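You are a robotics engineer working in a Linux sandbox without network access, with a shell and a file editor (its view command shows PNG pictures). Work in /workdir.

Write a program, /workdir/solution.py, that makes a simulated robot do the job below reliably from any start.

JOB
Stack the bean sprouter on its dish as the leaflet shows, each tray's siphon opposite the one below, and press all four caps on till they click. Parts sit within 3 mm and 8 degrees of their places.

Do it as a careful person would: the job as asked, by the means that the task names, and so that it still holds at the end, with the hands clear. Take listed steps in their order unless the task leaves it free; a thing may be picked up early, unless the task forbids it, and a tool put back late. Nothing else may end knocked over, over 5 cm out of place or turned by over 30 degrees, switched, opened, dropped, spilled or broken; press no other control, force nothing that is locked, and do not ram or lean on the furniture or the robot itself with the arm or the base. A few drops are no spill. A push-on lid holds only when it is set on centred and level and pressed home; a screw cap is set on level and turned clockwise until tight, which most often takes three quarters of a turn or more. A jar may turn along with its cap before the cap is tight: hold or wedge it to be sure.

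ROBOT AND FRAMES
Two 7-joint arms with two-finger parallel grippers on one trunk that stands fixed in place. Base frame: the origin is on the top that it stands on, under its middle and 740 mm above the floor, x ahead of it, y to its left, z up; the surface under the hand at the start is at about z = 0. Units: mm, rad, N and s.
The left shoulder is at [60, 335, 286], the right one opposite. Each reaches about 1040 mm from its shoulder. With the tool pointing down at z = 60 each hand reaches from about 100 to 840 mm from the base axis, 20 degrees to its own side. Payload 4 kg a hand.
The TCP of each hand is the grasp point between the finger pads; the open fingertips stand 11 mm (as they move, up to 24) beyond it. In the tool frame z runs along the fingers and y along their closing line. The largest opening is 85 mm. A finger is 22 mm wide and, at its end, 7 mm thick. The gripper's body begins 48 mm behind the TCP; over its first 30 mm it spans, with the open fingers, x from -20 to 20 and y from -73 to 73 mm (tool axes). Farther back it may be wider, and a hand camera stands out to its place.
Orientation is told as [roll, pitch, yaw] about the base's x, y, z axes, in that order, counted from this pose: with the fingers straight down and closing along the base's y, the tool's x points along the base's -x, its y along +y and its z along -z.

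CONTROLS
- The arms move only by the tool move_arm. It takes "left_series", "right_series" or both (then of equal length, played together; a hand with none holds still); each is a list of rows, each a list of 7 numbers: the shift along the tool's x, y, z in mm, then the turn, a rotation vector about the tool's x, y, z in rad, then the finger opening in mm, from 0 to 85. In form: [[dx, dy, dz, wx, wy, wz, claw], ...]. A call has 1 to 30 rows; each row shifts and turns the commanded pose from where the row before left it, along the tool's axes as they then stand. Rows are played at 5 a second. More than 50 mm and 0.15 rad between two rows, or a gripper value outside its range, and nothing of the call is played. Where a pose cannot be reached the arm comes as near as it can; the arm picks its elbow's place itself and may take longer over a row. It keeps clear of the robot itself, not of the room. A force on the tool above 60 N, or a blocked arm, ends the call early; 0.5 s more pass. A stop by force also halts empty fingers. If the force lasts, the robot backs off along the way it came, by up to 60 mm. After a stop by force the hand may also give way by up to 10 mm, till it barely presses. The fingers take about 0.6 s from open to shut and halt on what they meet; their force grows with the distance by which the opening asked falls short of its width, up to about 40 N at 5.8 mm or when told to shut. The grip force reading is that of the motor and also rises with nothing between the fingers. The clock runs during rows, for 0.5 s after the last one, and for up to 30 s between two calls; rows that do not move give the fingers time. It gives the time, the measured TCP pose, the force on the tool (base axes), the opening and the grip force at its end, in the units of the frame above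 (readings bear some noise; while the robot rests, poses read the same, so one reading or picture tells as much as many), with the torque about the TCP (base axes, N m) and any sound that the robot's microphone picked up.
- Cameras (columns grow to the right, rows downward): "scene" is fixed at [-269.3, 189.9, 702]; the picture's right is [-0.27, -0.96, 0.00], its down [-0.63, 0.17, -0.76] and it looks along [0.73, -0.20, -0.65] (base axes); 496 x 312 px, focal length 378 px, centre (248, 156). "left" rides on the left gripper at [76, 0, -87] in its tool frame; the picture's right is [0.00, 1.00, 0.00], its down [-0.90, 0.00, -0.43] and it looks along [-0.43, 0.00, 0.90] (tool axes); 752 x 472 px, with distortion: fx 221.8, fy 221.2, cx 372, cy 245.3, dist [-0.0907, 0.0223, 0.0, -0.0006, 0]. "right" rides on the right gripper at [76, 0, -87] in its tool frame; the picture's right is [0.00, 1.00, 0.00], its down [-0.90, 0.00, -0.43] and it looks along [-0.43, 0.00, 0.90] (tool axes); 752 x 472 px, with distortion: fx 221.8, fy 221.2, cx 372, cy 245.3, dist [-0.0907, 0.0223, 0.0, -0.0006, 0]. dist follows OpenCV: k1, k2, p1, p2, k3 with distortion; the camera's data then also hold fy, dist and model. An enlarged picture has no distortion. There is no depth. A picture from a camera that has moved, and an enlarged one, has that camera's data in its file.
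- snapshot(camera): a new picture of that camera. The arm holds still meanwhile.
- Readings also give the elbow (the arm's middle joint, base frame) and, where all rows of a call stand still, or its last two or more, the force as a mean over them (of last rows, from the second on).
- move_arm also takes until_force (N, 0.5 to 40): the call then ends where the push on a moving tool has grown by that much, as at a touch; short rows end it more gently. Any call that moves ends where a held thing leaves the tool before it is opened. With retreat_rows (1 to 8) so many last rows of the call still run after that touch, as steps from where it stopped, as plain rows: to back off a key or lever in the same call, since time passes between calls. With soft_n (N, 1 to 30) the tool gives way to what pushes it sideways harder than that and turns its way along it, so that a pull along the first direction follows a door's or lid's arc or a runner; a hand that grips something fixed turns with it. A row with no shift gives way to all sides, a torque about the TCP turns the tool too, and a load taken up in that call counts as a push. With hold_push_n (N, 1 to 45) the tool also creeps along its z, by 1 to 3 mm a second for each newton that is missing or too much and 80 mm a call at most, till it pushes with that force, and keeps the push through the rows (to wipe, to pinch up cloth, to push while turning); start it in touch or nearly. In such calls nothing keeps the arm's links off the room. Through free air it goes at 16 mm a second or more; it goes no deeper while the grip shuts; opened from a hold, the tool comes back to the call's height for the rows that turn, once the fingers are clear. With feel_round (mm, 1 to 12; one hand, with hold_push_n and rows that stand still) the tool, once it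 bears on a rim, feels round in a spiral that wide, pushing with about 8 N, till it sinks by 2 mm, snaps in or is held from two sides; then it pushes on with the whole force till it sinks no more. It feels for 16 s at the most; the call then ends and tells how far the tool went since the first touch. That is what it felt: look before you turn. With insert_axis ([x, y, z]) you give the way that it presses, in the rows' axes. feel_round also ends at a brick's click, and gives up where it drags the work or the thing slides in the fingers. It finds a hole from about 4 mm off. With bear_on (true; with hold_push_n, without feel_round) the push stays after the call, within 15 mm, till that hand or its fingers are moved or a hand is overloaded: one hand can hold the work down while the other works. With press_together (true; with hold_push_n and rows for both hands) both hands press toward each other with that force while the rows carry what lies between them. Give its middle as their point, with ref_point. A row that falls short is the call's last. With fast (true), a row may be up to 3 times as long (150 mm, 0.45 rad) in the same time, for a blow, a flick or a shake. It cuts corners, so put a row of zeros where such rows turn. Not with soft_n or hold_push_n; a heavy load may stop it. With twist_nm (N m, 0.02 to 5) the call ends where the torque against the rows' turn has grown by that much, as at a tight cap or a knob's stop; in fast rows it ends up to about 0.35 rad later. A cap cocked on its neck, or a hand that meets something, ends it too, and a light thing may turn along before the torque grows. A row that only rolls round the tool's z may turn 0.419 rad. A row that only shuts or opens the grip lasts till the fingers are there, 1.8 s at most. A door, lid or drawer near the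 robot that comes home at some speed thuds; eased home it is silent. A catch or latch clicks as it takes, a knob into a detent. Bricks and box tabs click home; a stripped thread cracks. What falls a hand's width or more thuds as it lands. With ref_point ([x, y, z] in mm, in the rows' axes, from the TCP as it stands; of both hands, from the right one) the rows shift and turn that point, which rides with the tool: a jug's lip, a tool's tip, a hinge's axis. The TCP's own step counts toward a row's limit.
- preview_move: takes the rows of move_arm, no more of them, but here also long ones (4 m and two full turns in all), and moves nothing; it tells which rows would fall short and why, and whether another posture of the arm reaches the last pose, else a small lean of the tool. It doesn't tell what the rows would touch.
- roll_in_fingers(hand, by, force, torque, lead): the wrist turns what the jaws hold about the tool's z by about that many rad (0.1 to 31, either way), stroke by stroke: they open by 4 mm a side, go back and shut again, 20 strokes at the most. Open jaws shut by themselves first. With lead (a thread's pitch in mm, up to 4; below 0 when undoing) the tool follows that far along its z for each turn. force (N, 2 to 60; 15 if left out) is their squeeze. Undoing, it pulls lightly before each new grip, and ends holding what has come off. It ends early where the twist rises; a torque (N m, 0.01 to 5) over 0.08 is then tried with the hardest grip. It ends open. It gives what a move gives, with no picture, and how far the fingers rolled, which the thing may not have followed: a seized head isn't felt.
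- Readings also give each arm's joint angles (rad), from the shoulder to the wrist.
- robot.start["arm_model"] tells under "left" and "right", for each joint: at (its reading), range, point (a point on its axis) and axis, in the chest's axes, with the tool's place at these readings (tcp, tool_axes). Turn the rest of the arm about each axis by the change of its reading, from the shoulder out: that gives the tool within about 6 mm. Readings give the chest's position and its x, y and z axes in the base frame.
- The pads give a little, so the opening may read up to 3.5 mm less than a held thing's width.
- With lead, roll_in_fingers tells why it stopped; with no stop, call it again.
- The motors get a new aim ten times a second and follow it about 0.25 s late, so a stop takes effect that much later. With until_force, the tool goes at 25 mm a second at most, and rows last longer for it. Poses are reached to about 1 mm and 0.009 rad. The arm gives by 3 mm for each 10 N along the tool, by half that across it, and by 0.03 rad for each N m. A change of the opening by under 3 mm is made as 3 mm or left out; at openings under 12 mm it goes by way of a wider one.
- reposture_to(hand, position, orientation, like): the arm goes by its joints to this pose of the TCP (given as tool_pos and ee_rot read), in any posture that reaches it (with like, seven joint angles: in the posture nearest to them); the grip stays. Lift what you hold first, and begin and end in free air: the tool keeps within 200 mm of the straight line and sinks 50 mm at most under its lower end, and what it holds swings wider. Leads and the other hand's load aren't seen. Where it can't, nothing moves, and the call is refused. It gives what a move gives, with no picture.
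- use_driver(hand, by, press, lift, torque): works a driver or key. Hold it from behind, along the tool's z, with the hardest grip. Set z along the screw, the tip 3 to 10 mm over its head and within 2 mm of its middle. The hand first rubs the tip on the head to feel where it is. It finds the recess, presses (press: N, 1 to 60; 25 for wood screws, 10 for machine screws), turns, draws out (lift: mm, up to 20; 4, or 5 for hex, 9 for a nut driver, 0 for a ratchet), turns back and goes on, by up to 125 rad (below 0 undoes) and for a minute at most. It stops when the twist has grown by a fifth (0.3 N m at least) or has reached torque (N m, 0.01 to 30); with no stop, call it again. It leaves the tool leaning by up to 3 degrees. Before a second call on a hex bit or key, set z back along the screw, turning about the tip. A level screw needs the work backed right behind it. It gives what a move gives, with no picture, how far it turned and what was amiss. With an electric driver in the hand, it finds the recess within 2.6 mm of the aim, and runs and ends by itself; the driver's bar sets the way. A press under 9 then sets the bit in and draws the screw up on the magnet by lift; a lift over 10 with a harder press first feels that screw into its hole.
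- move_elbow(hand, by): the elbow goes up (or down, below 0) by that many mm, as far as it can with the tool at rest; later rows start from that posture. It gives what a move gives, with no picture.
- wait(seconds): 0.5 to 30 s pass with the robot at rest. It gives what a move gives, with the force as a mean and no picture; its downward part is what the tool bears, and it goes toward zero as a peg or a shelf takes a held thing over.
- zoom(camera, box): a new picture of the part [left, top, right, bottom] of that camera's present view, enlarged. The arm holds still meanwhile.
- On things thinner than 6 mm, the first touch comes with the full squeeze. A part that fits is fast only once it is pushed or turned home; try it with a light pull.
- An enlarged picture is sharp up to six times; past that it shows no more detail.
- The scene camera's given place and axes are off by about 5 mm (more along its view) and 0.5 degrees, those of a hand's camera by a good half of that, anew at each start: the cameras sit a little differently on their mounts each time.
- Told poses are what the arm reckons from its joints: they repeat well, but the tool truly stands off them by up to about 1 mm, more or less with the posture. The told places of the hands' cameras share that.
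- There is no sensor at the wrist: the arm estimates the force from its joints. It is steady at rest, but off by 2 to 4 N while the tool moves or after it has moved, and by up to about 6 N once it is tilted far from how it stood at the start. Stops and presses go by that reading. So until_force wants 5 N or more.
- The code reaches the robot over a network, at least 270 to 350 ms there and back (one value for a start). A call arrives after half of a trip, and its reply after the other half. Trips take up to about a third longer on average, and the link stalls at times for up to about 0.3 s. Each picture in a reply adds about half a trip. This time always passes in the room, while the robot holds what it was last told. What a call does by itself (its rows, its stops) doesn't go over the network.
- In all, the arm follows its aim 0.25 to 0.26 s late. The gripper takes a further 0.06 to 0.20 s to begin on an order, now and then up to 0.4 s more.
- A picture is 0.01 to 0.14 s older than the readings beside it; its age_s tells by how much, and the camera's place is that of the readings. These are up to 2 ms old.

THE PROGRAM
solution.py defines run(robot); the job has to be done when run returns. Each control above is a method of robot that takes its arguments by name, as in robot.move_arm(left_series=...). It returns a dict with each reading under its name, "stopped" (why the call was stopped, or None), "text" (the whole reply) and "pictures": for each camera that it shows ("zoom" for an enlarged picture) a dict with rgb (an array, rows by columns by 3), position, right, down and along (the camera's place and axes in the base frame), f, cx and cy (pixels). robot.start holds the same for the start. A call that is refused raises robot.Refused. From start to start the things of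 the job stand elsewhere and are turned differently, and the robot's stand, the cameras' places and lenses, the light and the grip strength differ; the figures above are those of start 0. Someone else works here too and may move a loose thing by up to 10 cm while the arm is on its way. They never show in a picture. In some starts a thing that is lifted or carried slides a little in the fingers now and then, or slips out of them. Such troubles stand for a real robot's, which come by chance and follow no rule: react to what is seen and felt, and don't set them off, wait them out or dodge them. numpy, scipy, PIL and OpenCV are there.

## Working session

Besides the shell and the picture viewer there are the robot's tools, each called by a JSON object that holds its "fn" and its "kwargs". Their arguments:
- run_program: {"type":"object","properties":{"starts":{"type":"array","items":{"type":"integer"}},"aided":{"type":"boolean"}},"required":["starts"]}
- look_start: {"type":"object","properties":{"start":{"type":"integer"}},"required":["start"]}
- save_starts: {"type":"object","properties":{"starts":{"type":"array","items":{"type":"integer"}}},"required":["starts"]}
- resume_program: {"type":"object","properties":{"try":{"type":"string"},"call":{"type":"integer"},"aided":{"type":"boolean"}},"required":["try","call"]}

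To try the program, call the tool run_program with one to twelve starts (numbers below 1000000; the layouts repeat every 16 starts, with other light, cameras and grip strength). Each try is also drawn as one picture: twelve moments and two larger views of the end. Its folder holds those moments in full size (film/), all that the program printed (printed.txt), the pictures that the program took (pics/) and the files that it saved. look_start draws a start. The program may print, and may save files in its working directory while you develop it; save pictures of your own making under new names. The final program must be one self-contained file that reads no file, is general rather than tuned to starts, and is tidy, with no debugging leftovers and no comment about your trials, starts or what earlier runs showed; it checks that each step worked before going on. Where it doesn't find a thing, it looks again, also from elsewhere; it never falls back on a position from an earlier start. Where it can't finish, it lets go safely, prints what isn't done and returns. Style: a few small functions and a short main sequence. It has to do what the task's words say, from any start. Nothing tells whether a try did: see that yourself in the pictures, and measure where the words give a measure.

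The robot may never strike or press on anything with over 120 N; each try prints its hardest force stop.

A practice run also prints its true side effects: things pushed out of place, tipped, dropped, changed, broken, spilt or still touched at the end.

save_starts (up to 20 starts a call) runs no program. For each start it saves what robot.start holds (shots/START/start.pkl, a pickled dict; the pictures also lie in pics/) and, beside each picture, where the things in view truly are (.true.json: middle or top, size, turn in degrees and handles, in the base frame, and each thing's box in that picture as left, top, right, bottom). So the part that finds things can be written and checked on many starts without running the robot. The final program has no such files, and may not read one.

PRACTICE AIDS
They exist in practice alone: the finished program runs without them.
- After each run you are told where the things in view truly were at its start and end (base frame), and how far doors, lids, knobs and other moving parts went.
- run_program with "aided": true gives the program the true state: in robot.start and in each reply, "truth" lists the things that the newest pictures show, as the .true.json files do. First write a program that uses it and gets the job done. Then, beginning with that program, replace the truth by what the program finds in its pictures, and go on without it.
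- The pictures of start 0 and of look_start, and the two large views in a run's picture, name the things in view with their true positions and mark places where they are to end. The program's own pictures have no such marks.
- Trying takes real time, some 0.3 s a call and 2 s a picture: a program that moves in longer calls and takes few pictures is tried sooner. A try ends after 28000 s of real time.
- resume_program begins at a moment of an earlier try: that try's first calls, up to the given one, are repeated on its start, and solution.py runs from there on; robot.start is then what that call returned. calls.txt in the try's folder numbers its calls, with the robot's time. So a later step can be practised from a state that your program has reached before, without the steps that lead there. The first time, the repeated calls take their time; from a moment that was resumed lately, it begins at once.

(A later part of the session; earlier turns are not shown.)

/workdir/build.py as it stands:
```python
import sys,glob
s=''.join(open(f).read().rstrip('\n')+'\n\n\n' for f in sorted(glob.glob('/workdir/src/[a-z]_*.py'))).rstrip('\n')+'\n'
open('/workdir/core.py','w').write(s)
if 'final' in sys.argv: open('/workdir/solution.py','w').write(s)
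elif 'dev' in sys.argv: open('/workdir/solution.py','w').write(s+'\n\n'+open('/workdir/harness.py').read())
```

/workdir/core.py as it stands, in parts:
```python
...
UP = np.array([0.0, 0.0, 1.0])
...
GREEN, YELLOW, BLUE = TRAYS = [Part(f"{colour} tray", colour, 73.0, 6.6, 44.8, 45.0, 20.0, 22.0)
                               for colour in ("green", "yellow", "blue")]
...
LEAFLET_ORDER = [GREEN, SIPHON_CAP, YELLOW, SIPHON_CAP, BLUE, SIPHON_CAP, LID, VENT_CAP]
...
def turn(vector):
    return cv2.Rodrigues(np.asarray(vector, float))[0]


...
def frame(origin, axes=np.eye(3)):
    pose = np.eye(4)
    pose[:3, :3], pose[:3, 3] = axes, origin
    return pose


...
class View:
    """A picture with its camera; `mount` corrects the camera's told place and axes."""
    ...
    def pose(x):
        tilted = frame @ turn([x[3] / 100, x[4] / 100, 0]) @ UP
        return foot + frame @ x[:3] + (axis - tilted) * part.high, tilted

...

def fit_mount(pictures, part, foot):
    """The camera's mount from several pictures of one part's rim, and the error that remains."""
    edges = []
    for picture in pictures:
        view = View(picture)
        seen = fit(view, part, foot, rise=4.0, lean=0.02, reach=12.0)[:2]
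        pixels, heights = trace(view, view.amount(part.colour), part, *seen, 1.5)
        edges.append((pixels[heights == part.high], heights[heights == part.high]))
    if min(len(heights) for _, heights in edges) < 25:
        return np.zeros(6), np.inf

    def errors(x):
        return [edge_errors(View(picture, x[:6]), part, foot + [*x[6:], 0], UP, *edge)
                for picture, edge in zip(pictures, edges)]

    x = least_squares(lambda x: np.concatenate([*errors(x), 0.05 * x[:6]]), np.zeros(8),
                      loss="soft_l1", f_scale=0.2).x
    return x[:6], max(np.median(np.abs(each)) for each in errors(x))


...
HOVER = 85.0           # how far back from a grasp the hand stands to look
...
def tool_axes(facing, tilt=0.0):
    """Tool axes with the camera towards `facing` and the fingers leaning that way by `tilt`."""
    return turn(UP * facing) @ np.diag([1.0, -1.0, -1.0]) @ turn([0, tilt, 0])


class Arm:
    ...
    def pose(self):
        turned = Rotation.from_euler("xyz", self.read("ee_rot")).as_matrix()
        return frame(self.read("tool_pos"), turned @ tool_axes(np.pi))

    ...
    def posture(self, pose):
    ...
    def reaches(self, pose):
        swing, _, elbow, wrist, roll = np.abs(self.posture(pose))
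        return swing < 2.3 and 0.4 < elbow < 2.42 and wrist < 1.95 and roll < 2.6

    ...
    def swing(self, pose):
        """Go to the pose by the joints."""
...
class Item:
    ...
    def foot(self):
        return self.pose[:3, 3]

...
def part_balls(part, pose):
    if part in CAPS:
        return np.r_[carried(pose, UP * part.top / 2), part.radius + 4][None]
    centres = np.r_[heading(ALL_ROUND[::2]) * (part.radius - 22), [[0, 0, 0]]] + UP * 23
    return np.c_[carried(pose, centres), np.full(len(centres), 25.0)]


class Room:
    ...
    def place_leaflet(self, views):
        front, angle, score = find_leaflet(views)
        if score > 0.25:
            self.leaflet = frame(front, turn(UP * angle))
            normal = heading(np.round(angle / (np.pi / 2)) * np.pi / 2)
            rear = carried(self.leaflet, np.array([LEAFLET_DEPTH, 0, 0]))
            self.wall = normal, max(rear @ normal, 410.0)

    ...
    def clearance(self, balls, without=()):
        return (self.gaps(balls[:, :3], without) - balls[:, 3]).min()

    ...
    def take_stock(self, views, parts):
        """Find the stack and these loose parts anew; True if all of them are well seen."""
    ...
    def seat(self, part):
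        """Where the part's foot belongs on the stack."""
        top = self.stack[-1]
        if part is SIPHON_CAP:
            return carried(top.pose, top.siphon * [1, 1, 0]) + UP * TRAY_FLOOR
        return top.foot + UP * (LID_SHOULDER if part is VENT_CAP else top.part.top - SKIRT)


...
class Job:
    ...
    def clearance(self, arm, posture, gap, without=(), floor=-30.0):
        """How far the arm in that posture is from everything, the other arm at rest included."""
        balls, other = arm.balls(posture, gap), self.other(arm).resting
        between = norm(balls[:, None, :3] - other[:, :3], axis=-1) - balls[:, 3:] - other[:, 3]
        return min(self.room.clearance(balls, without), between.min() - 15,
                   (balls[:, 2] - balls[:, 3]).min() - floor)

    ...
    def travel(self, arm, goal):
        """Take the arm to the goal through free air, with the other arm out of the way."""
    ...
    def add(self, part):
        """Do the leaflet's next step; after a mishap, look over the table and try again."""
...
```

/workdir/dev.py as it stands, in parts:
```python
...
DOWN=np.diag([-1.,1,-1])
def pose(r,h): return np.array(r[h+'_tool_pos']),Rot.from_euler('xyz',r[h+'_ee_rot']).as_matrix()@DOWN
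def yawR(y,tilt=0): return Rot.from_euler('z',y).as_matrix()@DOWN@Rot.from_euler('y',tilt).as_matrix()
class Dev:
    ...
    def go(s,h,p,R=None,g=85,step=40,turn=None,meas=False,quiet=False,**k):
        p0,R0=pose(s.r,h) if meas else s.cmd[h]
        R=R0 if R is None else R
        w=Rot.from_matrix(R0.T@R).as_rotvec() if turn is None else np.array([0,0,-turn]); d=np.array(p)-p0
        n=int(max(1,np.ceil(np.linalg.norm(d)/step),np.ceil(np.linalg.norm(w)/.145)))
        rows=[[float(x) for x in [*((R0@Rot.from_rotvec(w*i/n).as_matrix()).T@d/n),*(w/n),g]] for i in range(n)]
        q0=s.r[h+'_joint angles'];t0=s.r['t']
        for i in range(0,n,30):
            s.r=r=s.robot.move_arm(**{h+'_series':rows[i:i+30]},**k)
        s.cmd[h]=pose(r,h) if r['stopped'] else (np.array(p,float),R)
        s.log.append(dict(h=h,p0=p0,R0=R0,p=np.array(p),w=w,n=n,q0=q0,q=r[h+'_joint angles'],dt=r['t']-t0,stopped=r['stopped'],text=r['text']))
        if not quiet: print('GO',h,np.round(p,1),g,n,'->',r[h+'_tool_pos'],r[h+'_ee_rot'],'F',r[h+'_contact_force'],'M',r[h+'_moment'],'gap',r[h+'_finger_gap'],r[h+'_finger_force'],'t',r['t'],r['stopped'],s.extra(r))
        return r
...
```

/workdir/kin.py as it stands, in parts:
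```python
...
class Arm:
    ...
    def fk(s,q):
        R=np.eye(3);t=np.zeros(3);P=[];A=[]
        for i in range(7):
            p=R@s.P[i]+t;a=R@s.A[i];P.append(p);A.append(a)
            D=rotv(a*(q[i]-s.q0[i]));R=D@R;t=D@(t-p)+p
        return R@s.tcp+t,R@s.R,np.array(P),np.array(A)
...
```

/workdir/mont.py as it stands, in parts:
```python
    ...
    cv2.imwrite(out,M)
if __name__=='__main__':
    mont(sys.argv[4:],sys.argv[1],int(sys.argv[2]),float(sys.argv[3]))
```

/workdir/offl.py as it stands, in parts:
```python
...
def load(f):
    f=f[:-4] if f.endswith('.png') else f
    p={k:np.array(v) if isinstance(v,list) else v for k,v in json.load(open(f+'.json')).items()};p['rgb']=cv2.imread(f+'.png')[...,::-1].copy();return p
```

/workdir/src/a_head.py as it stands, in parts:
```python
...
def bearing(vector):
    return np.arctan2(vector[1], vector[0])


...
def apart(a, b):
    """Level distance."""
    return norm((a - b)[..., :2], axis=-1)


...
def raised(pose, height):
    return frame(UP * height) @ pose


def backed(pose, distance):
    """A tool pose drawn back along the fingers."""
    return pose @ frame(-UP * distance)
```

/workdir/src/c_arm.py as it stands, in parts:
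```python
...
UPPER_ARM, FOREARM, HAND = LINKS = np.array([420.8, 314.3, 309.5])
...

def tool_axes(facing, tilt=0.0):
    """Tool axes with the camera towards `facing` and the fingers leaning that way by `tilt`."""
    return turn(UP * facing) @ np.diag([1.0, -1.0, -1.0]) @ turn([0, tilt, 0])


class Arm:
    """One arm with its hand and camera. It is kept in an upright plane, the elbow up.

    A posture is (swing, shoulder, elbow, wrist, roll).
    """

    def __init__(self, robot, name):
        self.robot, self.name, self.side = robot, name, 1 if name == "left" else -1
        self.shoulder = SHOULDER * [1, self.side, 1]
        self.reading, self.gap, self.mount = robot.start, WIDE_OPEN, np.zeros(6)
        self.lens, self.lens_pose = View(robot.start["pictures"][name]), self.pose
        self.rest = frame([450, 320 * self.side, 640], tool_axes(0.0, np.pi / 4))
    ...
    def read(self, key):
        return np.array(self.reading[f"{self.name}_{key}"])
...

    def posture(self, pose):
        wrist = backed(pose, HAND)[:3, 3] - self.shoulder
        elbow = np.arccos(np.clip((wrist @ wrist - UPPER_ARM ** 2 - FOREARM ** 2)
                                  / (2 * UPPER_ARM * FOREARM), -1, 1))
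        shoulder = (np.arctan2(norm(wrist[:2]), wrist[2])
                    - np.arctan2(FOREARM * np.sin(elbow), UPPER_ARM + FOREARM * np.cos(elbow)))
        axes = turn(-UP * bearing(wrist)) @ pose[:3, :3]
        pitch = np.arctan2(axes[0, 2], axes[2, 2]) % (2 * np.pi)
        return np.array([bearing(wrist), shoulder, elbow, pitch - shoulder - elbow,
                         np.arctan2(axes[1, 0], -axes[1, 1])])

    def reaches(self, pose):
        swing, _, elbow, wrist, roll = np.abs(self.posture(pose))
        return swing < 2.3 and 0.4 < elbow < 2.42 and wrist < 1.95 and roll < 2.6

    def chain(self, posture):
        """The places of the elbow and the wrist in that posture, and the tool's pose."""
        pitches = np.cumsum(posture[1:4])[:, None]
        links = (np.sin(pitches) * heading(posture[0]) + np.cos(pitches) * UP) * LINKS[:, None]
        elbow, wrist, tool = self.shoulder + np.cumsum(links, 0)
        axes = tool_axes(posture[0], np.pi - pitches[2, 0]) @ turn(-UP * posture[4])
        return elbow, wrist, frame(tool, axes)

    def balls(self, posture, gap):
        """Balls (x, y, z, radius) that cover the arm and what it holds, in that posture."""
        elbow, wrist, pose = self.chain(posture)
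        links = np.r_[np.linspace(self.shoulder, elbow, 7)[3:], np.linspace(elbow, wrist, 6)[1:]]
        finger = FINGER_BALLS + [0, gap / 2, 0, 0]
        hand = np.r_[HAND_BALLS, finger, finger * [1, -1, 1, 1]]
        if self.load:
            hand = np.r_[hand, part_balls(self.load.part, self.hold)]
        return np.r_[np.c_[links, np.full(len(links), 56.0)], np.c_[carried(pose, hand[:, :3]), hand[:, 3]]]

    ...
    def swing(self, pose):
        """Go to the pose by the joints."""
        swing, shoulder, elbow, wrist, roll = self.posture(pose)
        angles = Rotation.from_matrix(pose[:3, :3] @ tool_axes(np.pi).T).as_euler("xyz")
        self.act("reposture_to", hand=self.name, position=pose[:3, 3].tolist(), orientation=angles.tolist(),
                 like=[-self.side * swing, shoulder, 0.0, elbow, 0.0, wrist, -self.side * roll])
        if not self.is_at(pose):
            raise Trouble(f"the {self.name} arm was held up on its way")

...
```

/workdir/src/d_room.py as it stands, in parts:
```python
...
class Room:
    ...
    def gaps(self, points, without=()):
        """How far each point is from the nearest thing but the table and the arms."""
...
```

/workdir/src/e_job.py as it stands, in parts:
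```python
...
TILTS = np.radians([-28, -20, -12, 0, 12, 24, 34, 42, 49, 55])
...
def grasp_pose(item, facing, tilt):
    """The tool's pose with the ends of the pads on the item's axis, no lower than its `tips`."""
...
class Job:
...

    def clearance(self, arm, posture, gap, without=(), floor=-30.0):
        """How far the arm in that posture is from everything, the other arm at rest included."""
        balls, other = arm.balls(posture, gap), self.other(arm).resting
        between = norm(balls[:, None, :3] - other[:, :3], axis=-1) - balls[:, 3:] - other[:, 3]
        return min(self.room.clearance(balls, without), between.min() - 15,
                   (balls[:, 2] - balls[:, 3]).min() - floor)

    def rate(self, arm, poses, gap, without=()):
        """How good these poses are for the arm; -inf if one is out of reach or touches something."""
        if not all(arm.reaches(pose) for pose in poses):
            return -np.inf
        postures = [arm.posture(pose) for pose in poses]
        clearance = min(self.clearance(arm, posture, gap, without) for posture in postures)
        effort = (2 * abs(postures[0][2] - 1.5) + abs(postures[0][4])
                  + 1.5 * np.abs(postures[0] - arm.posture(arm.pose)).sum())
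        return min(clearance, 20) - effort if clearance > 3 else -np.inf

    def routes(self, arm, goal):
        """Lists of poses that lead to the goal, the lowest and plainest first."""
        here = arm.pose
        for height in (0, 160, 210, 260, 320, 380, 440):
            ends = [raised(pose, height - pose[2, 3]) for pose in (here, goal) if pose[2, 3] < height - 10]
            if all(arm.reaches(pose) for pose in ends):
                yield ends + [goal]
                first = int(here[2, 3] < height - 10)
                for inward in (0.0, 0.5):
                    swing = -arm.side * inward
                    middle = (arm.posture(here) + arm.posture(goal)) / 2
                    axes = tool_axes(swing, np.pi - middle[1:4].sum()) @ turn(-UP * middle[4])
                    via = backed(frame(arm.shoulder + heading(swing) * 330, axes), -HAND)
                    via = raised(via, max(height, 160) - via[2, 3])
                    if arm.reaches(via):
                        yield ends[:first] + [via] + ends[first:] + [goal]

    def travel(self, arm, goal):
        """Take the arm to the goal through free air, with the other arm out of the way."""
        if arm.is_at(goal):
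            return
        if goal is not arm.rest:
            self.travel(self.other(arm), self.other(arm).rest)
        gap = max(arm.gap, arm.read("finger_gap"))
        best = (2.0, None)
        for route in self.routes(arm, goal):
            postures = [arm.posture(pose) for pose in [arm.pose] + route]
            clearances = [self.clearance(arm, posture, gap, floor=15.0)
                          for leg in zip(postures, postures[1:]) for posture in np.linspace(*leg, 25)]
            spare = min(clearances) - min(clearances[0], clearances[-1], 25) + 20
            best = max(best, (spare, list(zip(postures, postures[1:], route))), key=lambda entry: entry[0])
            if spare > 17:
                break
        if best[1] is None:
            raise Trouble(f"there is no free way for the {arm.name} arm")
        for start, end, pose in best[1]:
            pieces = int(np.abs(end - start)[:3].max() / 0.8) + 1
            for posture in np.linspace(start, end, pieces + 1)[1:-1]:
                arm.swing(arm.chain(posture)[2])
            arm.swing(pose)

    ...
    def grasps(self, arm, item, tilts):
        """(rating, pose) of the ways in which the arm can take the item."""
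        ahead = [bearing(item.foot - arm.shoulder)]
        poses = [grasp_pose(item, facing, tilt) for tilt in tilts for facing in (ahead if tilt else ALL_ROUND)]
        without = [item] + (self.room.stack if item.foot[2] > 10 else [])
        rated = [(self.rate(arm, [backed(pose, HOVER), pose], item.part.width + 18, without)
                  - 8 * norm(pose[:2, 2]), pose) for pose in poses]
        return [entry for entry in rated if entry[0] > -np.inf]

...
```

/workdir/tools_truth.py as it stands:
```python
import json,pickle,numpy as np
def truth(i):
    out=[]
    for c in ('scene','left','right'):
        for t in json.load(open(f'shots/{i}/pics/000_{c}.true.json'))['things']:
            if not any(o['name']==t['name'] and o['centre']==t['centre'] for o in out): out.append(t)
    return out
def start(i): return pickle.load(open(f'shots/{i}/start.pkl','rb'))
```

```bash
cd /workdir; cat > mock.py <<'E'
import sys,time,pickle,glob,numpy as np
from core import *
import core
from tools_truth import start
np.set_printoptions(precision=2,suppress=True,linewidth=200)
class Mock:
    class Refused(Exception): pass
    def __init__(s,i):
        s.start=start(i%16);s.r={k:v for k,v in s.start.items() if k!='pictures'};s.n=0;s.job=None;s.minc=99;s.t=0
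    def setp(s,h,T):
        s.r=dict(s.r);s.r[h+'_tool_pos']=T[:3,3].tolist();s.r[h+'_ee_rot']=Rotation.from_matrix(T[:3,:3]@tool_axes(np.pi).T).as_euler('xyz').tolist();s.n+=1;s.r['heard']=None
    def arm(s,h): return s.job.arms[h=='right']
    def move_arm(s,**k):
        h='left' if 'left_series' in k else 'right';a=s.arm(h);T=a.pose
        for r in k[h+'_series']: T=T@frame(r[:3],turn(r[3:6]))
        s.setp(h,T);g=r[6];s.r[h+'_finger_gap']=max(g,s.width);s.r['heard']='snap';s.t+=.8+.2*len(k[h+'_series'])
        if not a.reaches(T) and s.job.room.stack: print('   slide out of reach',h,T[:3,3],a.posture(T))
        return s.r
    def reposture_to(s,hand,position,orientation,like):
        a=s.arm(hand);q=a.posture(a.pose)
        T=frame(position,Rotation.from_euler('xyz',orientation).as_matrix()@tool_axes(np.pi));s.setp(hand,T);s.t+=1.5+2.8*np.abs(a.posture(T)-q).max()
        if V: print('    swing',hand,np.round(position),a.posture(T))
        return s.r
def layout(i):
    f=glob.glob(f'runs/01[01]_start{16+i%16}/snaps.pkl')[0];S,T=pickle.load(open(f,'rb'));return [View(s['pic']) for s in S],T
V='-v' in sys.argv
def go(i,jitter=0):
    m=Mock(i);job=m.job=Job(m);m.width=0;views,T=layout(i)
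    for a in job.arms: a.swing(frame([400,270*a.side,400],tool_axes(0.)))
    job.room.place_leaflet(views);ok=job.room.take_stock(views,job.todo);rng=np.random.default_rng(i)
    print('layout',i,'stock',ok,len(job.room.loose),job.room.stack[0].foot,end=' ')
    if jitter:
        for it in job.room.loose+job.room.stack:
            for _ in range(20):
                p=it.pose.copy();p[:2,3]+=rng.uniform(-jitter,jitter,2)
                if job.room.clearance(part_balls(it.part,p),[it])>8: it.pose=p;break
    def measure(arm,item,*a,**k):
        m.width=item.part.width or 0
        if arm.load: m.width=arm.load.part.width
        if item.part in TRAYS and item.siphon is None: item.siphon=np.array([45,0,24.]);item.pose=frame(item.foot,turn(UP*rng.uniform(0,6.28)))
        if item.foot[2]>10 and item not in job.room.stack: item.pose[2,3]=job.room.seat(item.part)[2]
    job.measure=measure;job.measure_hold=lambda arm:None
    class Z: picture=None
    for a in job.arms: a.snapshot=lambda:None;a.zoom=lambda it:Z
    job.room.notice=lambda *a:None;job.survey=lambda *a:None
    core.fit_mount=lambda p,*a:(print('G%d'%len(p),end=' ') or np.zeros(6),0)
    sd=job.set_down
    def set_down(arm):
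        it=arm.load;f=it.foot.copy();t=np.degrees(np.arccos(-arm.pose[2,2]));sd(arm);print(f'[{it.part.name[:6]} {arm.name[0]} {t:.0f} {f[:2].round()}>{it.foot[:2].round()}]',end=' ')
    job.set_down=set_down;t0=time.time()
    try:
        for part in LEAFLET_ORDER: job.add(part)
        for arm in job.arms: job.travel(arm,arm.rest)
    except Trouble as t: print('FAIL',t)
    print('calls',m.n,'sim %.0f cpu %.0f'%(m.t,time.time()-t0))
if __name__=='__main__':
    for i in [int(x) for x in sys.argv[1:] if x.isdigit()] or range(16): go(i,60 if i>=16 else 0)
E
time python3 mock.py 2>&1 | cut -c1-400
```

```text
layout 0 stock True 8 [511.28 -62.14   0.  ] G5 G5 [blue t r 12 [ 743. -136.]>[450. 120.]] [siphon l 49 [930. -57.]>[720. 270.]] [vent c r 34 [ 907. -192.]>[ 690. -150.]] calls 174 sim 470 cpu 3
layout 1 stock True 8 [478.37  46.92   0.  ] G5 G5 [green  r 12 [726. -83.]>[690. -90.]] [yellow l 12 [760. 225.]>[660. -30.]] [siphon l 34 [880.  78.]>[690.  90.]] [siphon r 24 [ 874. -149.]>[ 720. -180.]] calls 188 sim 491 cpu 4
layout 2 stock True 8 [496.95  66.66   0.  ] G5 G5 [siphon l 12 [774.  42.]>[660.  30.]] [vent c r 24 [858. -83.]>[690. -90.]] calls 157 sim 425 cpu 2
layout 3 stock True 8 [201.55 146.28   0.  ] G5 G5 [siphon l 12 [240. 529.]>[330. 240.]] [lid r 12 [255. 353.]>[240. 330.]] calls 170 sim 451 cpu 2
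layout 4 stock True 8 [349.67  97.22   0.  ] G5 G5 [siphon r 20 [ 241. -372.]>[ 240. -330.]] [vent c r 12 [228. 398.]>[240. 330.]] calls 163 sim 427 cpu 2
layout 5 stock True 8 [224.57  80.97   0.  ] G5 G5 [vent c r 12 [245. 413.]>[240. 330.]] calls 157 sim 434 cpu 1
layout 6 stock False 8 [185.05 -88.65   0.  ] G5 G5 [siphon r 0 [107.  72.]>[150.  30.]] [vent c l 12 [286. 358.]>[300. 300.]] calls 181 sim 493 cpu 3
layout 7 stock True 8 [450.8  -50.43   0.  ] G5 G5 [blue t r 24 [ 862. -212.]>[480. 150.]] [siphon r 55 [955.  67.]>[720. 270.]] calls 158 sim 420 cpu 2
layout 8 stock True 8 [421.22  65.02   0.  ] G5 G5 calls 140 sim 370 cpu 1
layout 9 stock True 8 [450.62  52.11   0.  ] G5 G5 calls 139 sim 377 cpu 1
layout 10 stock True 8 [449.27   2.94   0.  ] G5 G5 [siphon r 12 [755. -58.]>[690. -90.]] [siphon l 24 [887. 194.]>[690. 150.]] calls 156 sim 421 cpu 2
layout 11 stock True 8 [213.89 101.26   0.  ] G5 G5 calls 151 sim 410 cpu 1
layout 12 stock True 8 [482.92 -96.16   0.  ] G5 G5 Trouble: there is no room to set the green tray down.
Trouble: there is no room to set the green tray down.
Trouble: there is no room to set the green tray down.
Trouble: there is no room to set the green tray down.
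Trouble: there is no room to set the green tray down.
FAIL the green tray could not be put on
calls 21 sim 95 cpu 2
layout 13 stock True 8 [204.32  31.75   0.  ] G5 G5 [vent c l 20 [199. 463.]>[240. 330.]] calls 160 sim 427 cpu 1
layout 14 stock True 8 [448.41  83.29   0.  ] G5 G5 [siphon l 24 [864. 144.]>[690. 150.]] [siphon r 24 [869. -98.]>[ 720. -180.]] calls 160 sim 422 cpu 2
layout 15 stock False 8 [504.54   1.21   0.  ] G5 G5 [green  r 12 [727. -96.]>[690. -90.]] Trouble: no hand can get at the yellow tray.
Trouble: no hand can get at the yellow tray.
Trouble: no hand can get at the yellow tray.
Trouble: no hand can get at the yellow tray.
Trouble: no hand can get at the yellow tray.
FAIL the yellow tray could not be put on
calls 58 sim 179 cpu 1
real	1m9.135s
user	1m6.627s
sys	0m3.764s
```

```bash
cd /workdir; python3 - <<'E'
s=open('src/c_arm.py').read()
s=s.replace('''    def balls(self, posture, gap):
        """Balls (x, y, z, radius) that cover the arm and what it holds, in that posture."""''','''    def balls(self, posture, gap, loaded=False):
        """Balls (x, y, z, radius) that cover the arm in that posture, and what it holds if `loaded`."""''')
s=s.replace("        if self.load:\n            hand","        if loaded and self.load:\n            hand")
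open('src/c_arm.py','w').write(s)
s=open('src/e_job.py').read()
s=s.replace('''without=(), floor=-30.0):''','''without=(), under_way=False):''').replace("balls, other = arm.balls(posture, gap), self","balls, other = arm.balls(posture, gap, under_way), self")
s=s.replace(".min() - floor)",".min() - (15 if under_way else -30))").replace("floor=15.0)","under_way=True)")
open('src/e_job.py','w').write(s)
E
python3 build.py; cat > t8.py <<'E'
from mock import *
i=15
m=Mock(i);job=m.job=Job(m);m.width=0;views,T=layout(i)
for a in job.arms: a.swing(frame([400,270*a.side,400],tool_axes(0.)))
job.room.place_leaflet(views);ok=job.room.take_stock(views,job.todo)
print(job.room.leaflet,job.room.wall,[(it.part.name,it.foot) for it in job.room.loose])
it=[x for x in job.room.loose if x.part is YELLOW][0];a=job.arms[0]
for t in TILTS:
    p=grasp_pose(it,bearing(it.foot-a.shoulder),t);q=a.posture(p);b=a.balls(q,38);g=job.room.gaps(b[:,:3],[it])-b[:,3]
    print(np.degrees(t).round(),a.reaches(p),a.reaches(backed(p,85)),q,g.min(),b[g.argmin()])
E
python3 t8.py; python3 mock.py 12 15 | cut -c1-400
```

```text
[[  0.  -1.   0. 570.]
 [  1.   0.   0. 200.]
 [  0.   0.   1.   0.]
 [  0.   0.   0.   1.]] (array([0., 1., 0.]), 410.0) [('green tray', array([727.18, -96.33,   0.  ])), ('yellow tray', array([912.56, 226.34,   0.  ])), ('blue tray', array([209.9 ,  89.74,   0.  ])), ('lid', array([ 291.34, -173.83,    0.  ])), ('vent cap', array([  87.88, -122.96,    0.  ])), ('siphon cap', array([608.46, 131.27,   0.  ])), ('siphon cap', array([902.79,  14.49,   0.  ])), ('siphon cap', array([118.65, -32.35,   0.  ]))]
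-28.0 False False [-0.12  1.54  0.    2.09  0.  ] -87.25926763287399 [641.28 282.49  26.45  12.  ]
-20.0 False False [-0.12  1.52  0.    1.97 -0.  ] -84.82423225946056 [681.56 277.59  22.46  12.  ]
-12.0 False False [-0.12  1.5   0.    1.85 -0.  ] -81.02809871244747 [723.95 272.44  20.87  12.  ]
0.0 False False [-0.12  1.49  0.    1.65 -0.  ] -34.65492777009092 [790.35 266.38 124.05  28.  ]
12.0 False False [-0.12  1.49  0.    1.44 -0.  ] -10.182975643092846 [826.82 236.76 158.66  40.  ]
24.0 False True [-0.12  1.39  0.27  1.06  0.  ] 2.070057148108077 [334.1  296.67 335.59  56.  ]
34.0 True True [-0.12  1.2   0.8   0.54 -0.  ] -7.240655611794068 [815.8  238.1  180.94  44.  ]
42.0 True True [-0.12  1.15  1.03  0.23 -0.  ] -16.17706683622101 [796.78 240.42 166.32  44.  ]
49.0 True True [-0.12  1.14  1.17 -0.03 -0.  ] -24.891744858759104 [781.97 242.22 151.21  44.  ]
55.0 True True [-0.12  1.15  1.26 -0.23 -0.  ] -32.923814346421985 [770.82 243.57 136.72  44.  ]
layout 12 stock True 8 [482.92 -96.16   0.  ] G5 G5 [green  r 49 [973. -62.]>[ 720. -240.]] [yellow l 12 [709. -49.]>[690. -90.]] [siphon l 55 [1007.  153.]>[690. 120.]] calls 170 sim 451 cpu 3
layout 15 stock False 8 [504.54   1.21   0.  ] G5 G5 [green  r 12 [727. -96.]>[690. -90.]] Trouble: no hand can get at the yellow tray.
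Trouble: no hand can get at the yellow tray.
Trouble: no hand can get at the yellow tray.
Trouble: no hand can get at the yellow tray.
Trouble: no hand can get at the yellow tray.
FAIL the yellow tray could not be put on
calls 58 sim 179 cpu 1
```

```bash
cd /workdir; python3 - <<'E'
s=open('src/c_arm.py').read()
a=s.index("    def posture(self, pose):");b=s.index("    def balls(self")
s=s[:a]+'''    def posture(self, pose):
        wrist = backed(pose, HAND)[:3, 3] - self.shoulder
        elbow = np.arccos(np.clip((wrist @ wrist - UPPER_ARM ** 2 - FOREARM ** 2)
                                  / (2 * UPPER_ARM * FOREARM), -1, 1))
        shoulder = (np.arctan2(norm(wrist[:2]), wrist[2])
                    - np.arctan2(FOREARM * np.sin(elbow), UPPER_ARM + FOREARM * np.cos(elbow)))
        axes = pitched(bearing(wrist), shoulder + elbow).T @ pose[:3, :3]
        x, y, z = axes[:, 2]
        twist = np.arctan2(2 * x * y, x * x - y * y + 0.001) / 2
        bend = np.arctan2(x * np.cos(twist) + y * np.sin(twist), z)
        return np.array([bearing(wrist), shoulder, elbow, twist, bend,
                         bearing(-axes[:, 0] @ pitched(twist, bend))])

    def reaches(self, pose):
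        swing, _, elbow, twist, bend, roll = np.abs(self.posture(pose))
        return swing < 2.3 and 0.4 < elbow < 2.42 and twist < 1.2 and bend < 1.95 and roll < 2.6

    def chain(self, posture):
        """The places of the elbow and the wrist in that posture, and the tool's pose."""
        swing, shoulder, elbow, twist, bend, roll = posture
        forearm = pitched(swing, shoulder + elbow)
        axes = forearm @ pitched(twist, bend) @ turn(UP * (roll + np.pi))
        links = np.array([pitched(swing, shoulder)[:, 2], forearm[:, 2], axes[:, 2]]) * LINKS[:, None]
        elbow, wrist, tool = self.shoulder + np.cumsum(links, 0)
        return elbow, wrist, frame(tool, axes)

'''+s[b:]
s=s.replace("swing, shoulder, elbow, wrist, roll = self.posture(pose)","swing, shoulder, elbow, twist, bend, roll = self.posture(pose)")
s=s.replace("0.0, elbow, 0.0, wrist, -self.side * roll]","0.0, elbow, self.side * twist, bend, self.side * roll]")
s=s.replace('''def tool_axes(facing, tilt=0.0):''','''def pitched(swing, pitch):
    """Axes turned about z and then about their own y."""
    return turn(UP * swing) @ turn([0, pitch, 0])


def tool_axes(facing, tilt=0.0):''').replace("return turn(UP * facing) @ np.diag([1.0, -1.0, -1.0]) @ turn([0, tilt, 0])","return pitched(facing + np.pi, np.pi + tilt)")
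s=s.replace("A posture is (swing, shoulder, elbow, wrist, roll).","A posture is (swing, shoulder, elbow, and the wrist's twist, bend and roll).")
open('src/c_arm.py','w').write(s)
s=open('src/e_job.py').read()
s=s.replace("abs(postures[0][4])","2 * abs(postures[0][3]) + abs(postures[0][5])")
s=s.replace("axes = tool_axes(swing, np.pi - middle[1:4].sum()) @ turn(-UP * middle[4])","axes = arm.chain([swing, *middle[1:]])[2][:3, :3]")
s=s.replace("ahead = [bearing(item.foot - arm.shoulder)]","ahead = bearing(item.foot - arm.shoulder) + np.array([0, -0.2, 0.2, -0.45, 0.45, -0.8, 0.8])")
s=s.replace("[:3].max() / 0.8","[:4].max() / 0.8")
open('src/e_job.py','w').write(s)
E
python3 build.py; python3 - <<'E'
from mock import *
import kin
m=Mock(0);job=Job(m);rng=np.random.default_rng(0)
for a in job.arms:
    K=kin.Arm(m.start,a.name)
    for _ in range(3):
        P=frame([600,100*a.side,150],tool_axes(rng.uniform(-1,1),rng.uniform(0,.8)));q=a.posture(P)
        like=[-a.side*q[0],q[1],0,q[2],a.side*q[3],q[4],a.side*q[5]];p,R,_,_=K.fk(np.array(like))
        print(q,np.abs(a.chain(q)[2]-P).max().round(3),p-P[:3,3],np.abs(R-P[:3,:3]).max().round(3))
print(tool_axes(0.,0.3))
E
python3 mock.py 15 $(seq 16 47) | cut -c1-300
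```

```text
[-0.48  0.68  1.42  0.19  0.89 -0.86] 0.061 [-0.56 -1.19 -0.14] 0.0
[-0.4   0.78  1.21 -0.01  1.15  0.52] 0.002 [-0.41 -1.16 -0.07] 0.0
[-0.76  0.74  1.59  0.96  0.92 -2.03] 0.146 [-0.97 -0.7  -0.4 ] 0.0
[ 0.48  0.54  1.89 -0.79  0.2   1.01] 0.619 [-1.27  1.22 -0.77] 0.002
[ 0.57  0.56  2.02  1.22 -0.34 -0.83] 0.216 [-0.22  1.31  0.03] 0.001
[ 0.4   0.79  1.19  0.    1.16 -0.23] 0.0 [-0.46  1.16 -0.21] 0.0
[[ 0.96 -0.    0.3 ]
 [-0.   -1.   -0.  ]
 [ 0.3   0.   -0.96]]
layout 15 stock False 8 [504.54   1.21   0.  ] G5 G5 [green  r 12 [727. -96.]>[690. -90.]] [yellow l 49 [913. 226.]>[690. -90.]]    slide out of reach left [895.3   17.29 102.8 ] [-0.36  1.31  0.37 -0.    0.86  0.  ]
[siphon l 34 [903.  14.]>[690.  90.]] calls 184 sim 496 cpu 4
layout 16 stock True 8 [511.28 -62.14   0.  ] G5 G5 [blue t r 24 [788. -93.]>[690. -90.]] [siphon r 42 [950. -97.]>[690.  90.]] [vent c r 24 [ 869. -169.]>[ 690. -150.]] calls 174 sim 462 cpu 3
layout 17 stock True 8 [478.37  46.92   0.  ] G5 G5 [green  r 12 [ 767. -123.]>[ 720. -180.]] [yellow l 12 [767. 209.]>[660. -30.]] [siphon l 24 [830. 138.]>[720. 180.]] [siphon r 34 [ 914. -205.]>[ 720. -210.]] [vent c l 34 [ 116. -243.]>[ 150. -210.]] calls 195 sim 510 cpu 5
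layout 18 stock True 8 [496.95  66.66   0.  ] G5 G5 [blue t r 12 [ 749. -121.]>[ 690. -120.]]    slide out of reach left [787.3   61.15 102.56] [-0.31  1.29  0.28 -0.1   1.39  0.5 ]
[siphon l 12 [789.  59.]>[660.  30.]] [vent c r 24 [836. -55.]>[690. -90.]] calls 171 sim 447 cpu 3
layout 19 stock True 8 [201.55 146.28   0.  ] G5 G5 [green  l 0 [157. -98.]>[180. -60.]] [siphon l 12 [232. 522.]>[300. 300.]] [blue t l 0 [534. 465.]>[330.  30.]] [siphon l 0 [ 258. -214.]>[ 330. -210.]] Trouble: there is no free way for the right arm.
Trouble: there is no free way for the right arm.
Trouble: there is no free way for the right arm.
Trouble: there is no free way for the right arm.
Trouble: there is no free way for the right arm.
FAIL the lid could not be put on
calls 177 sim 480 cpu 10
layout 20 stock True 8 [349.67  97.22   0.  ] G5 G5 [siphon l 12 [293. 446.]>[480. 300.]] [siphon r 12 [ 279. -432.]>[ 360. -330.]] [vent c r 12 [244. 370.]>[240. 330.]] calls 173 sim 447 cpu 3
layout 21 stock True 8 [224.57  80.97   0.  ] G5 G5 [siphon r 28 [ 188. -382.]>[ 210. -330.]]    slide out of reach right [208.33 430.85 100.56] [ 1.36  1.24  0.38  0.05  1.31 -0.23]
[vent c r 12 [208. 434.]>[210. 330.]] calls 164 sim 443 cpu 2
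layout 22 stock False 8 [185.05 -88.65   0.  ] G5 G5 [siphon r 12 [ 249. -484.]>[ 270. -300.]] [vent c l 12 [270. 408.]>[270. 300.]] calls 179 sim 485 cpu 3
layout 23 stock True 8 [450.8  -50.43   0.  ] G5 G5 [siphon r 49 [945.  49.]>[720. 180.]] [blue t r 24 [ 880. -170.]>[600. 300.]] calls 168 sim 461 cpu 2
layout 24 stock True 8 [421.22  65.02   0.  ] G5 G5 calls 139 sim 367 cpu 1
layout 25 stock True 8 [450.62  52.11   0.  ] G5 G5 calls 136 sim 370 cpu 1
layout 26 stock True 8 [449.27   2.94   0.  ] G5 G5 [siphon l 24 [811. -56.]>[690. -90.]] [siphon l 24 [851. 165.]>[690. 150.]] calls 157 sim 406 cpu 2
layout 27 stock True 8 [213.89 101.26   0.  ] G5 G5 [vent c l 12 [260. 509.]>[360. 330.]] calls 150 sim 396 cpu 2
layout 28 stock True 8 [482.92 -96.16   0.  ] G5 G5 Trouble: no hand can get at the green tray.
Trouble: no hand can get at the green tray.
Trouble: no hand can get at the green tray.
Trouble: no hand can get at the green tray.
Trouble: no hand can get at the green tray.
FAIL the green tray could not be put on
calls 15 sim 80 cpu 0
layout 29 stock True 8 [204.32  31.75   0.  ] G5 G5 [vent c l 28 [142. 432.]>[210. 330.]] calls 160 sim 438 cpu 1
layout 30 stock True 8 [448.41  83.29   0.  ] G5 G5 [siphon l 24 [861. 176.]>[690. 150.]] [siphon r 34 [882. -69.]>[690. -90.]] calls 160 sim 420 cpu 3
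layout 31 stock False 8 [504.54   1.21   0.  ] G5 G5 [green  r 12 [ 776. -148.]>[ 720. -180.]] [yellow l 34 [933. 223.]>[660.  60.]] [siphon r 34 [894. -33.]>[690. -90.]] calls 170 sim 445 cpu 4
layout 32 stock True 8 [511.28 -62.14   0.  ] G5 G5 [blue t r 24 [ 799. -115.]>[690. -90.]] [siphon l 49 [920. -98.]>[690. -90.]] [vent c r 24 [ 885. -187.]>[ 690. -150.]] calls 170 sim 448 cpu 3
layout 33 stock True 8 [478.37  46.92   0.  ] G5 G5 [green  r 12 [719. -74.]>[690. -90.]] [yellow l 12 [809. 196.]>[690. -90.]] [siphon r 24 [ 816. -117.]>[ 720. -180.]] [siphon l 24 [834.  59.]>[690.  90.]] calls 191 sim 505 cpu 4
layout 34 stock True 8 [496.95  66.66   0.  ] G5 G5 [blue t r 12 [729. -96.]>[ 690. -120.]] [siphon l 24 [819. 102.]>[690. 120.]] [lid l 12 [774. 234.]>[720. 240.]] [vent c l 34 [861. -27.]>[ 720. -180.]] calls 186 sim 481 cpu 4
layout 35 stock True 8 [201.55 146.28   0.  ] G5 G5 [siphon l 20 [180. 474.]>[240. 270.]] [blue t l 0 [452. 400.]>[330. 120.]] [lid r 12 [249. 402.]>[240. 330.]] calls 191 sim 510 cpu 3
layout 36 stock True 8 [349.67  97.22   0.  ] G5 G5 [siphon r 28 [ 207. -399.]>[ 210. -330.]] [lid l 12 [325. 334.]>[330. 300.]] calls 169 sim 447 cpu 3
layout 37 stock True 8 [224.57  80.97   0.  ] G5 G5 [vent c l 20 [219. 438.]>[240. 330.]] calls 151 sim 396 cpu 2
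layout 38 stock False 8 [185.05 -88.65   0.  ] G5 G5 [vent c l 12 [273. 347.]>[270. 300.]] calls 162 sim 447 cpu 2
layout 39 stock True 8 [450.8  -50.43   0.  ] G5 G5 [siphon l 49 [987.  86.]>[720. 210.]] [blue t r 24 [ 871. -177.]>[420.  90.]] [vent c l 12 [730. -13.]>[660.   0.]] calls 178 sim 479 cpu 3
layout 40 stock True 8 [421.22  65.02   0.  ] G5 G5 calls 134 sim 357 cpu 1
layout 41 stock True 8 [450.62  52.11   0.  ] G5 G5 calls 134 sim 348 cpu 1
layout 42 stock True 8 [449.27   2.94   0.  ] G5 G5 [siphon l 24 [772. -19.]>[690. -90.]] [siphon l 24 [880. 161.]>[690. 150.]] calls 161 sim 423 cpu 3
layout 43 stock True 8 [213.89 101.26   0.  ] G5 G5 [green  l 12 [ 272. -343.]>[ 360. -330.]] [siphon l 0 [ 256. -169.]>[ 300. -150.]] [siphon l 0 [466. 350.]>[450. 240.]] calls 186 sim 487 cpu 7
layout 44 stock True 8 [482.92 -96.16   0.  ] G5 G5    slide out of reach right [920.26 -93.44 118.3 ] [ 0.27  1.3   0.34  0.    0.9  -0.  ]
[green  r 34 [928. -91.]>[ 720. -180.]] [yellow l 12 [698.   8.]>[660.  30.]] [siphon l 49 [969. 194.]>[690. 150.]] calls 172 sim 468 cpu 4
layout 45 stock True 8 [204.32  31.75   0.  ] G5 G5 [siphon l 42 [ 153. -365.]>[ 210. -330.]] [vent c l 12 [226. 467.]>[270. 300.]] calls 171 sim 473 cpu 2
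layout 46 stock True 8 [448.41  83.29   0.  ] G5 G5 [siphon r 34 [812.  96.]>[690.  90.]] [siphon r 24 [ 856. -119.]>[ 720. -180.]] calls 166 sim 460 cpu 3
layout 47 stock False 8 [504.54   1.21   0.  ] G5 G5 [green  r 12 [756. -66.]>[ 690. -120.]] [yellow l 34 [908. 179.]>[ 690. -120.]]    slide out of reach right [872.74  36.93 102.8 ] [ 0.42  1.31  0.38  0.    0.86 -0.  ]
[siphon r 34 [880.  40.]>[690.  90.]] calls 177 sim 459 cpu 4
```

```bash
cd /workdir; python3 - <<'E'
s=open('src/e_job.py').read()
s=s.replace("rated = [(self.rate(arm, [backed(pose, HOVER), pose], item","rated = [(self.rate(arm, [backed(pose, HOVER), pose, raised(pose, 70)], item")
open('src/e_job.py','w').write(s)
E
cat > harness.py <<'E'
import functools, pickle, traceback
np.set_printoptions(precision=2, suppress=True, linewidth=250)
_L = open('log.txt', 'w')
_print = print
def log(*a): _print(*a, file=_L, flush=True)
def print(*a): log('!!', *a); _print(f'[{_S.n}]', *a)
class _S: n = 0; known = []; pics = []
class Spy:
    def __init__(s, robot): s.robot = robot; s.start = robot.start; s.Refused = robot.Refused; s.truth(robot.start)
    def truth(s, r):
        out = []
        for t in r.get('truth') or []:
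            e = (t['name'], tuple(t['centre']), t['yaw'] if 'tray' in t['name'] else 0, t['tilt'])
            if e not in _S.known:
                out.append('%s %s y%d t%d' % (e[0].split()[-1], [int(x) for x in e[1]], e[2], e[3])); _S.known.append(e)
        return ' | '.join(out)
    def __getattr__(s, name):
        def f(**k):
            _S.n += 1
            try: r = getattr(s.robot, name)(**k)
            except s.Refused as e:
                log(_S.n, name, 'REFUSED', e, k); raise
            h = k.get('hand') or k.get('camera') or ('left' if 'left_series' in k else 'right')
            if name in ('snapshot', 'zoom'): log(' ', _S.n, name, h, k.get('box', ''), s.truth(r))
            else:
                ex = {a: b for a, b in k.items() if a in ('until_force', 'hold_push_n', 'feel_round', 'soft_n')}
                log(' ', _S.n, 't%.0f' % r['t'], name[:4], h[0], r[h + '_tool_pos'], np.array(r[h + '_ee_rot']), 'j35', np.array(r[h + '_joint angles'])[[2, 4]], 'F', r[h + '_contact_force'], 'g', r[h + '_finger_gap'], r[h + '_finger_force'], ex or '', r['stopped'] or '', r.get('heard', ''), s.truth(r))
            return r
        return f
def _wrap(name, show):
    g = globals()[name]
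    @functools.wraps(g)
    def f(*a, **k):
        r = g(*a, **k); log('   ', name, show(a, k, r)); return r
    globals()[name] = f
def _keep(a, k, r):
    p = {x: y for x, y in a[0].picture.items() if x != 'rgb'}
    _S.pics.append(dict(n=_S.n, pic=p, origin=a[0].origin, axes=a[0].axes, part=a[1].name, args=a[2:], kw=k, out=r))
    return '%s from %s to %s axis %s share %.2f' % (a[1].name, a[2], r[0], np.degrees(r[1][:2]), r[2])
_wrap('fit', _keep)
_wrap('fit_mount', lambda a, k, r: (len(a[0]), r))
_wrap('find_siphon', lambda a, k, r: None if r is None else (r, np.degrees(bearing(r - a[2])).round(1), apart(r, a[2]).round(2)))
for _n in ('take', 'set_down', 'line_up', 'stack_on', 'press_on', 'survey', 'gauge', 'free_hands', 'lower'):
    def _m(n):
        g = getattr(Job, n)
        def f(self, *a, **k):
            log('>', n, *[x.part.name + str(x.foot) if isinstance(x, Item) else x.name if isinstance(x, Arm) else x[:3, 3] if isinstance(x, np.ndarray) else '' for x in a])
            r = g(self, *a, **k)
            if n == 'survey': log('  stock', [(i.part.name, i.foot.round().tolist()) for i in self.room.stack + self.room.loose])
            if n == 'lower': log('  short by %.1f' % r)
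            return r
        setattr(Job, n, f)
    _m(_n)
_run = run
def run(robot):
    try: _run(Spy(robot))
    except Exception: log(traceback.format_exc()); raise
    finally: pickle.dump(_S.pics, open('fits.pkl', 'wb'))
E
python3 build.py dev
```

```text
(no output)
```

{"fn": "run_program", "kwargs": {"starts": [8,2], "aided": true}}

```text
start 8: the program ran to its end; ended at 457 s after 241 calls; force stops 0; side effects: none; picture: runs/012_start8/film.png
truly, at the start (base frame, mm): drip dish middle [416.0, 67.0, 18.0], turned -171.0 degrees; sprouting tray middle [357.0, -208.0, 23.0], turned -70.0 degrees; sprouting tray middle [566.0, -293.0, 23.0], turned -88.0 degrees; sprouting tray middle [566.0, 404.0, 23.0], turned 78.0 degrees; sprouter lid middle [298.0, 274.0, 19.0], turned -83.0 degrees; siphon cap middle [458.0, -335.0, 11.0], turned -14.0 degrees; siphon cap middle [356.0, -435.0, 11.0], turned 112.0 degrees; siphon cap middle [505.0, 208.0, 11.0], turned 170.0 degrees; vent cap middle [442.0, 528.0, 9.0], turned -36.0 degrees; leaflet middle [674.0, 28.0, 133.0], turned -90.0 degrees
truly, at the end (base frame, mm): drip dish middle [416.0, 68.0, 18.0], turned -171.0 degrees; sprouting tray middle [421.0, 68.0, 128.0], turned -31.0 degrees; sprouter lid middle [422.0, 68.0, 162.0], turned -113.0 degrees; vent cap middle [422.0, 68.0, 180.0], turned -97.0 degrees
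[240] The sprouter is stacked and all four caps have clicked.

start 2: the simulator could not run this start; take another
```

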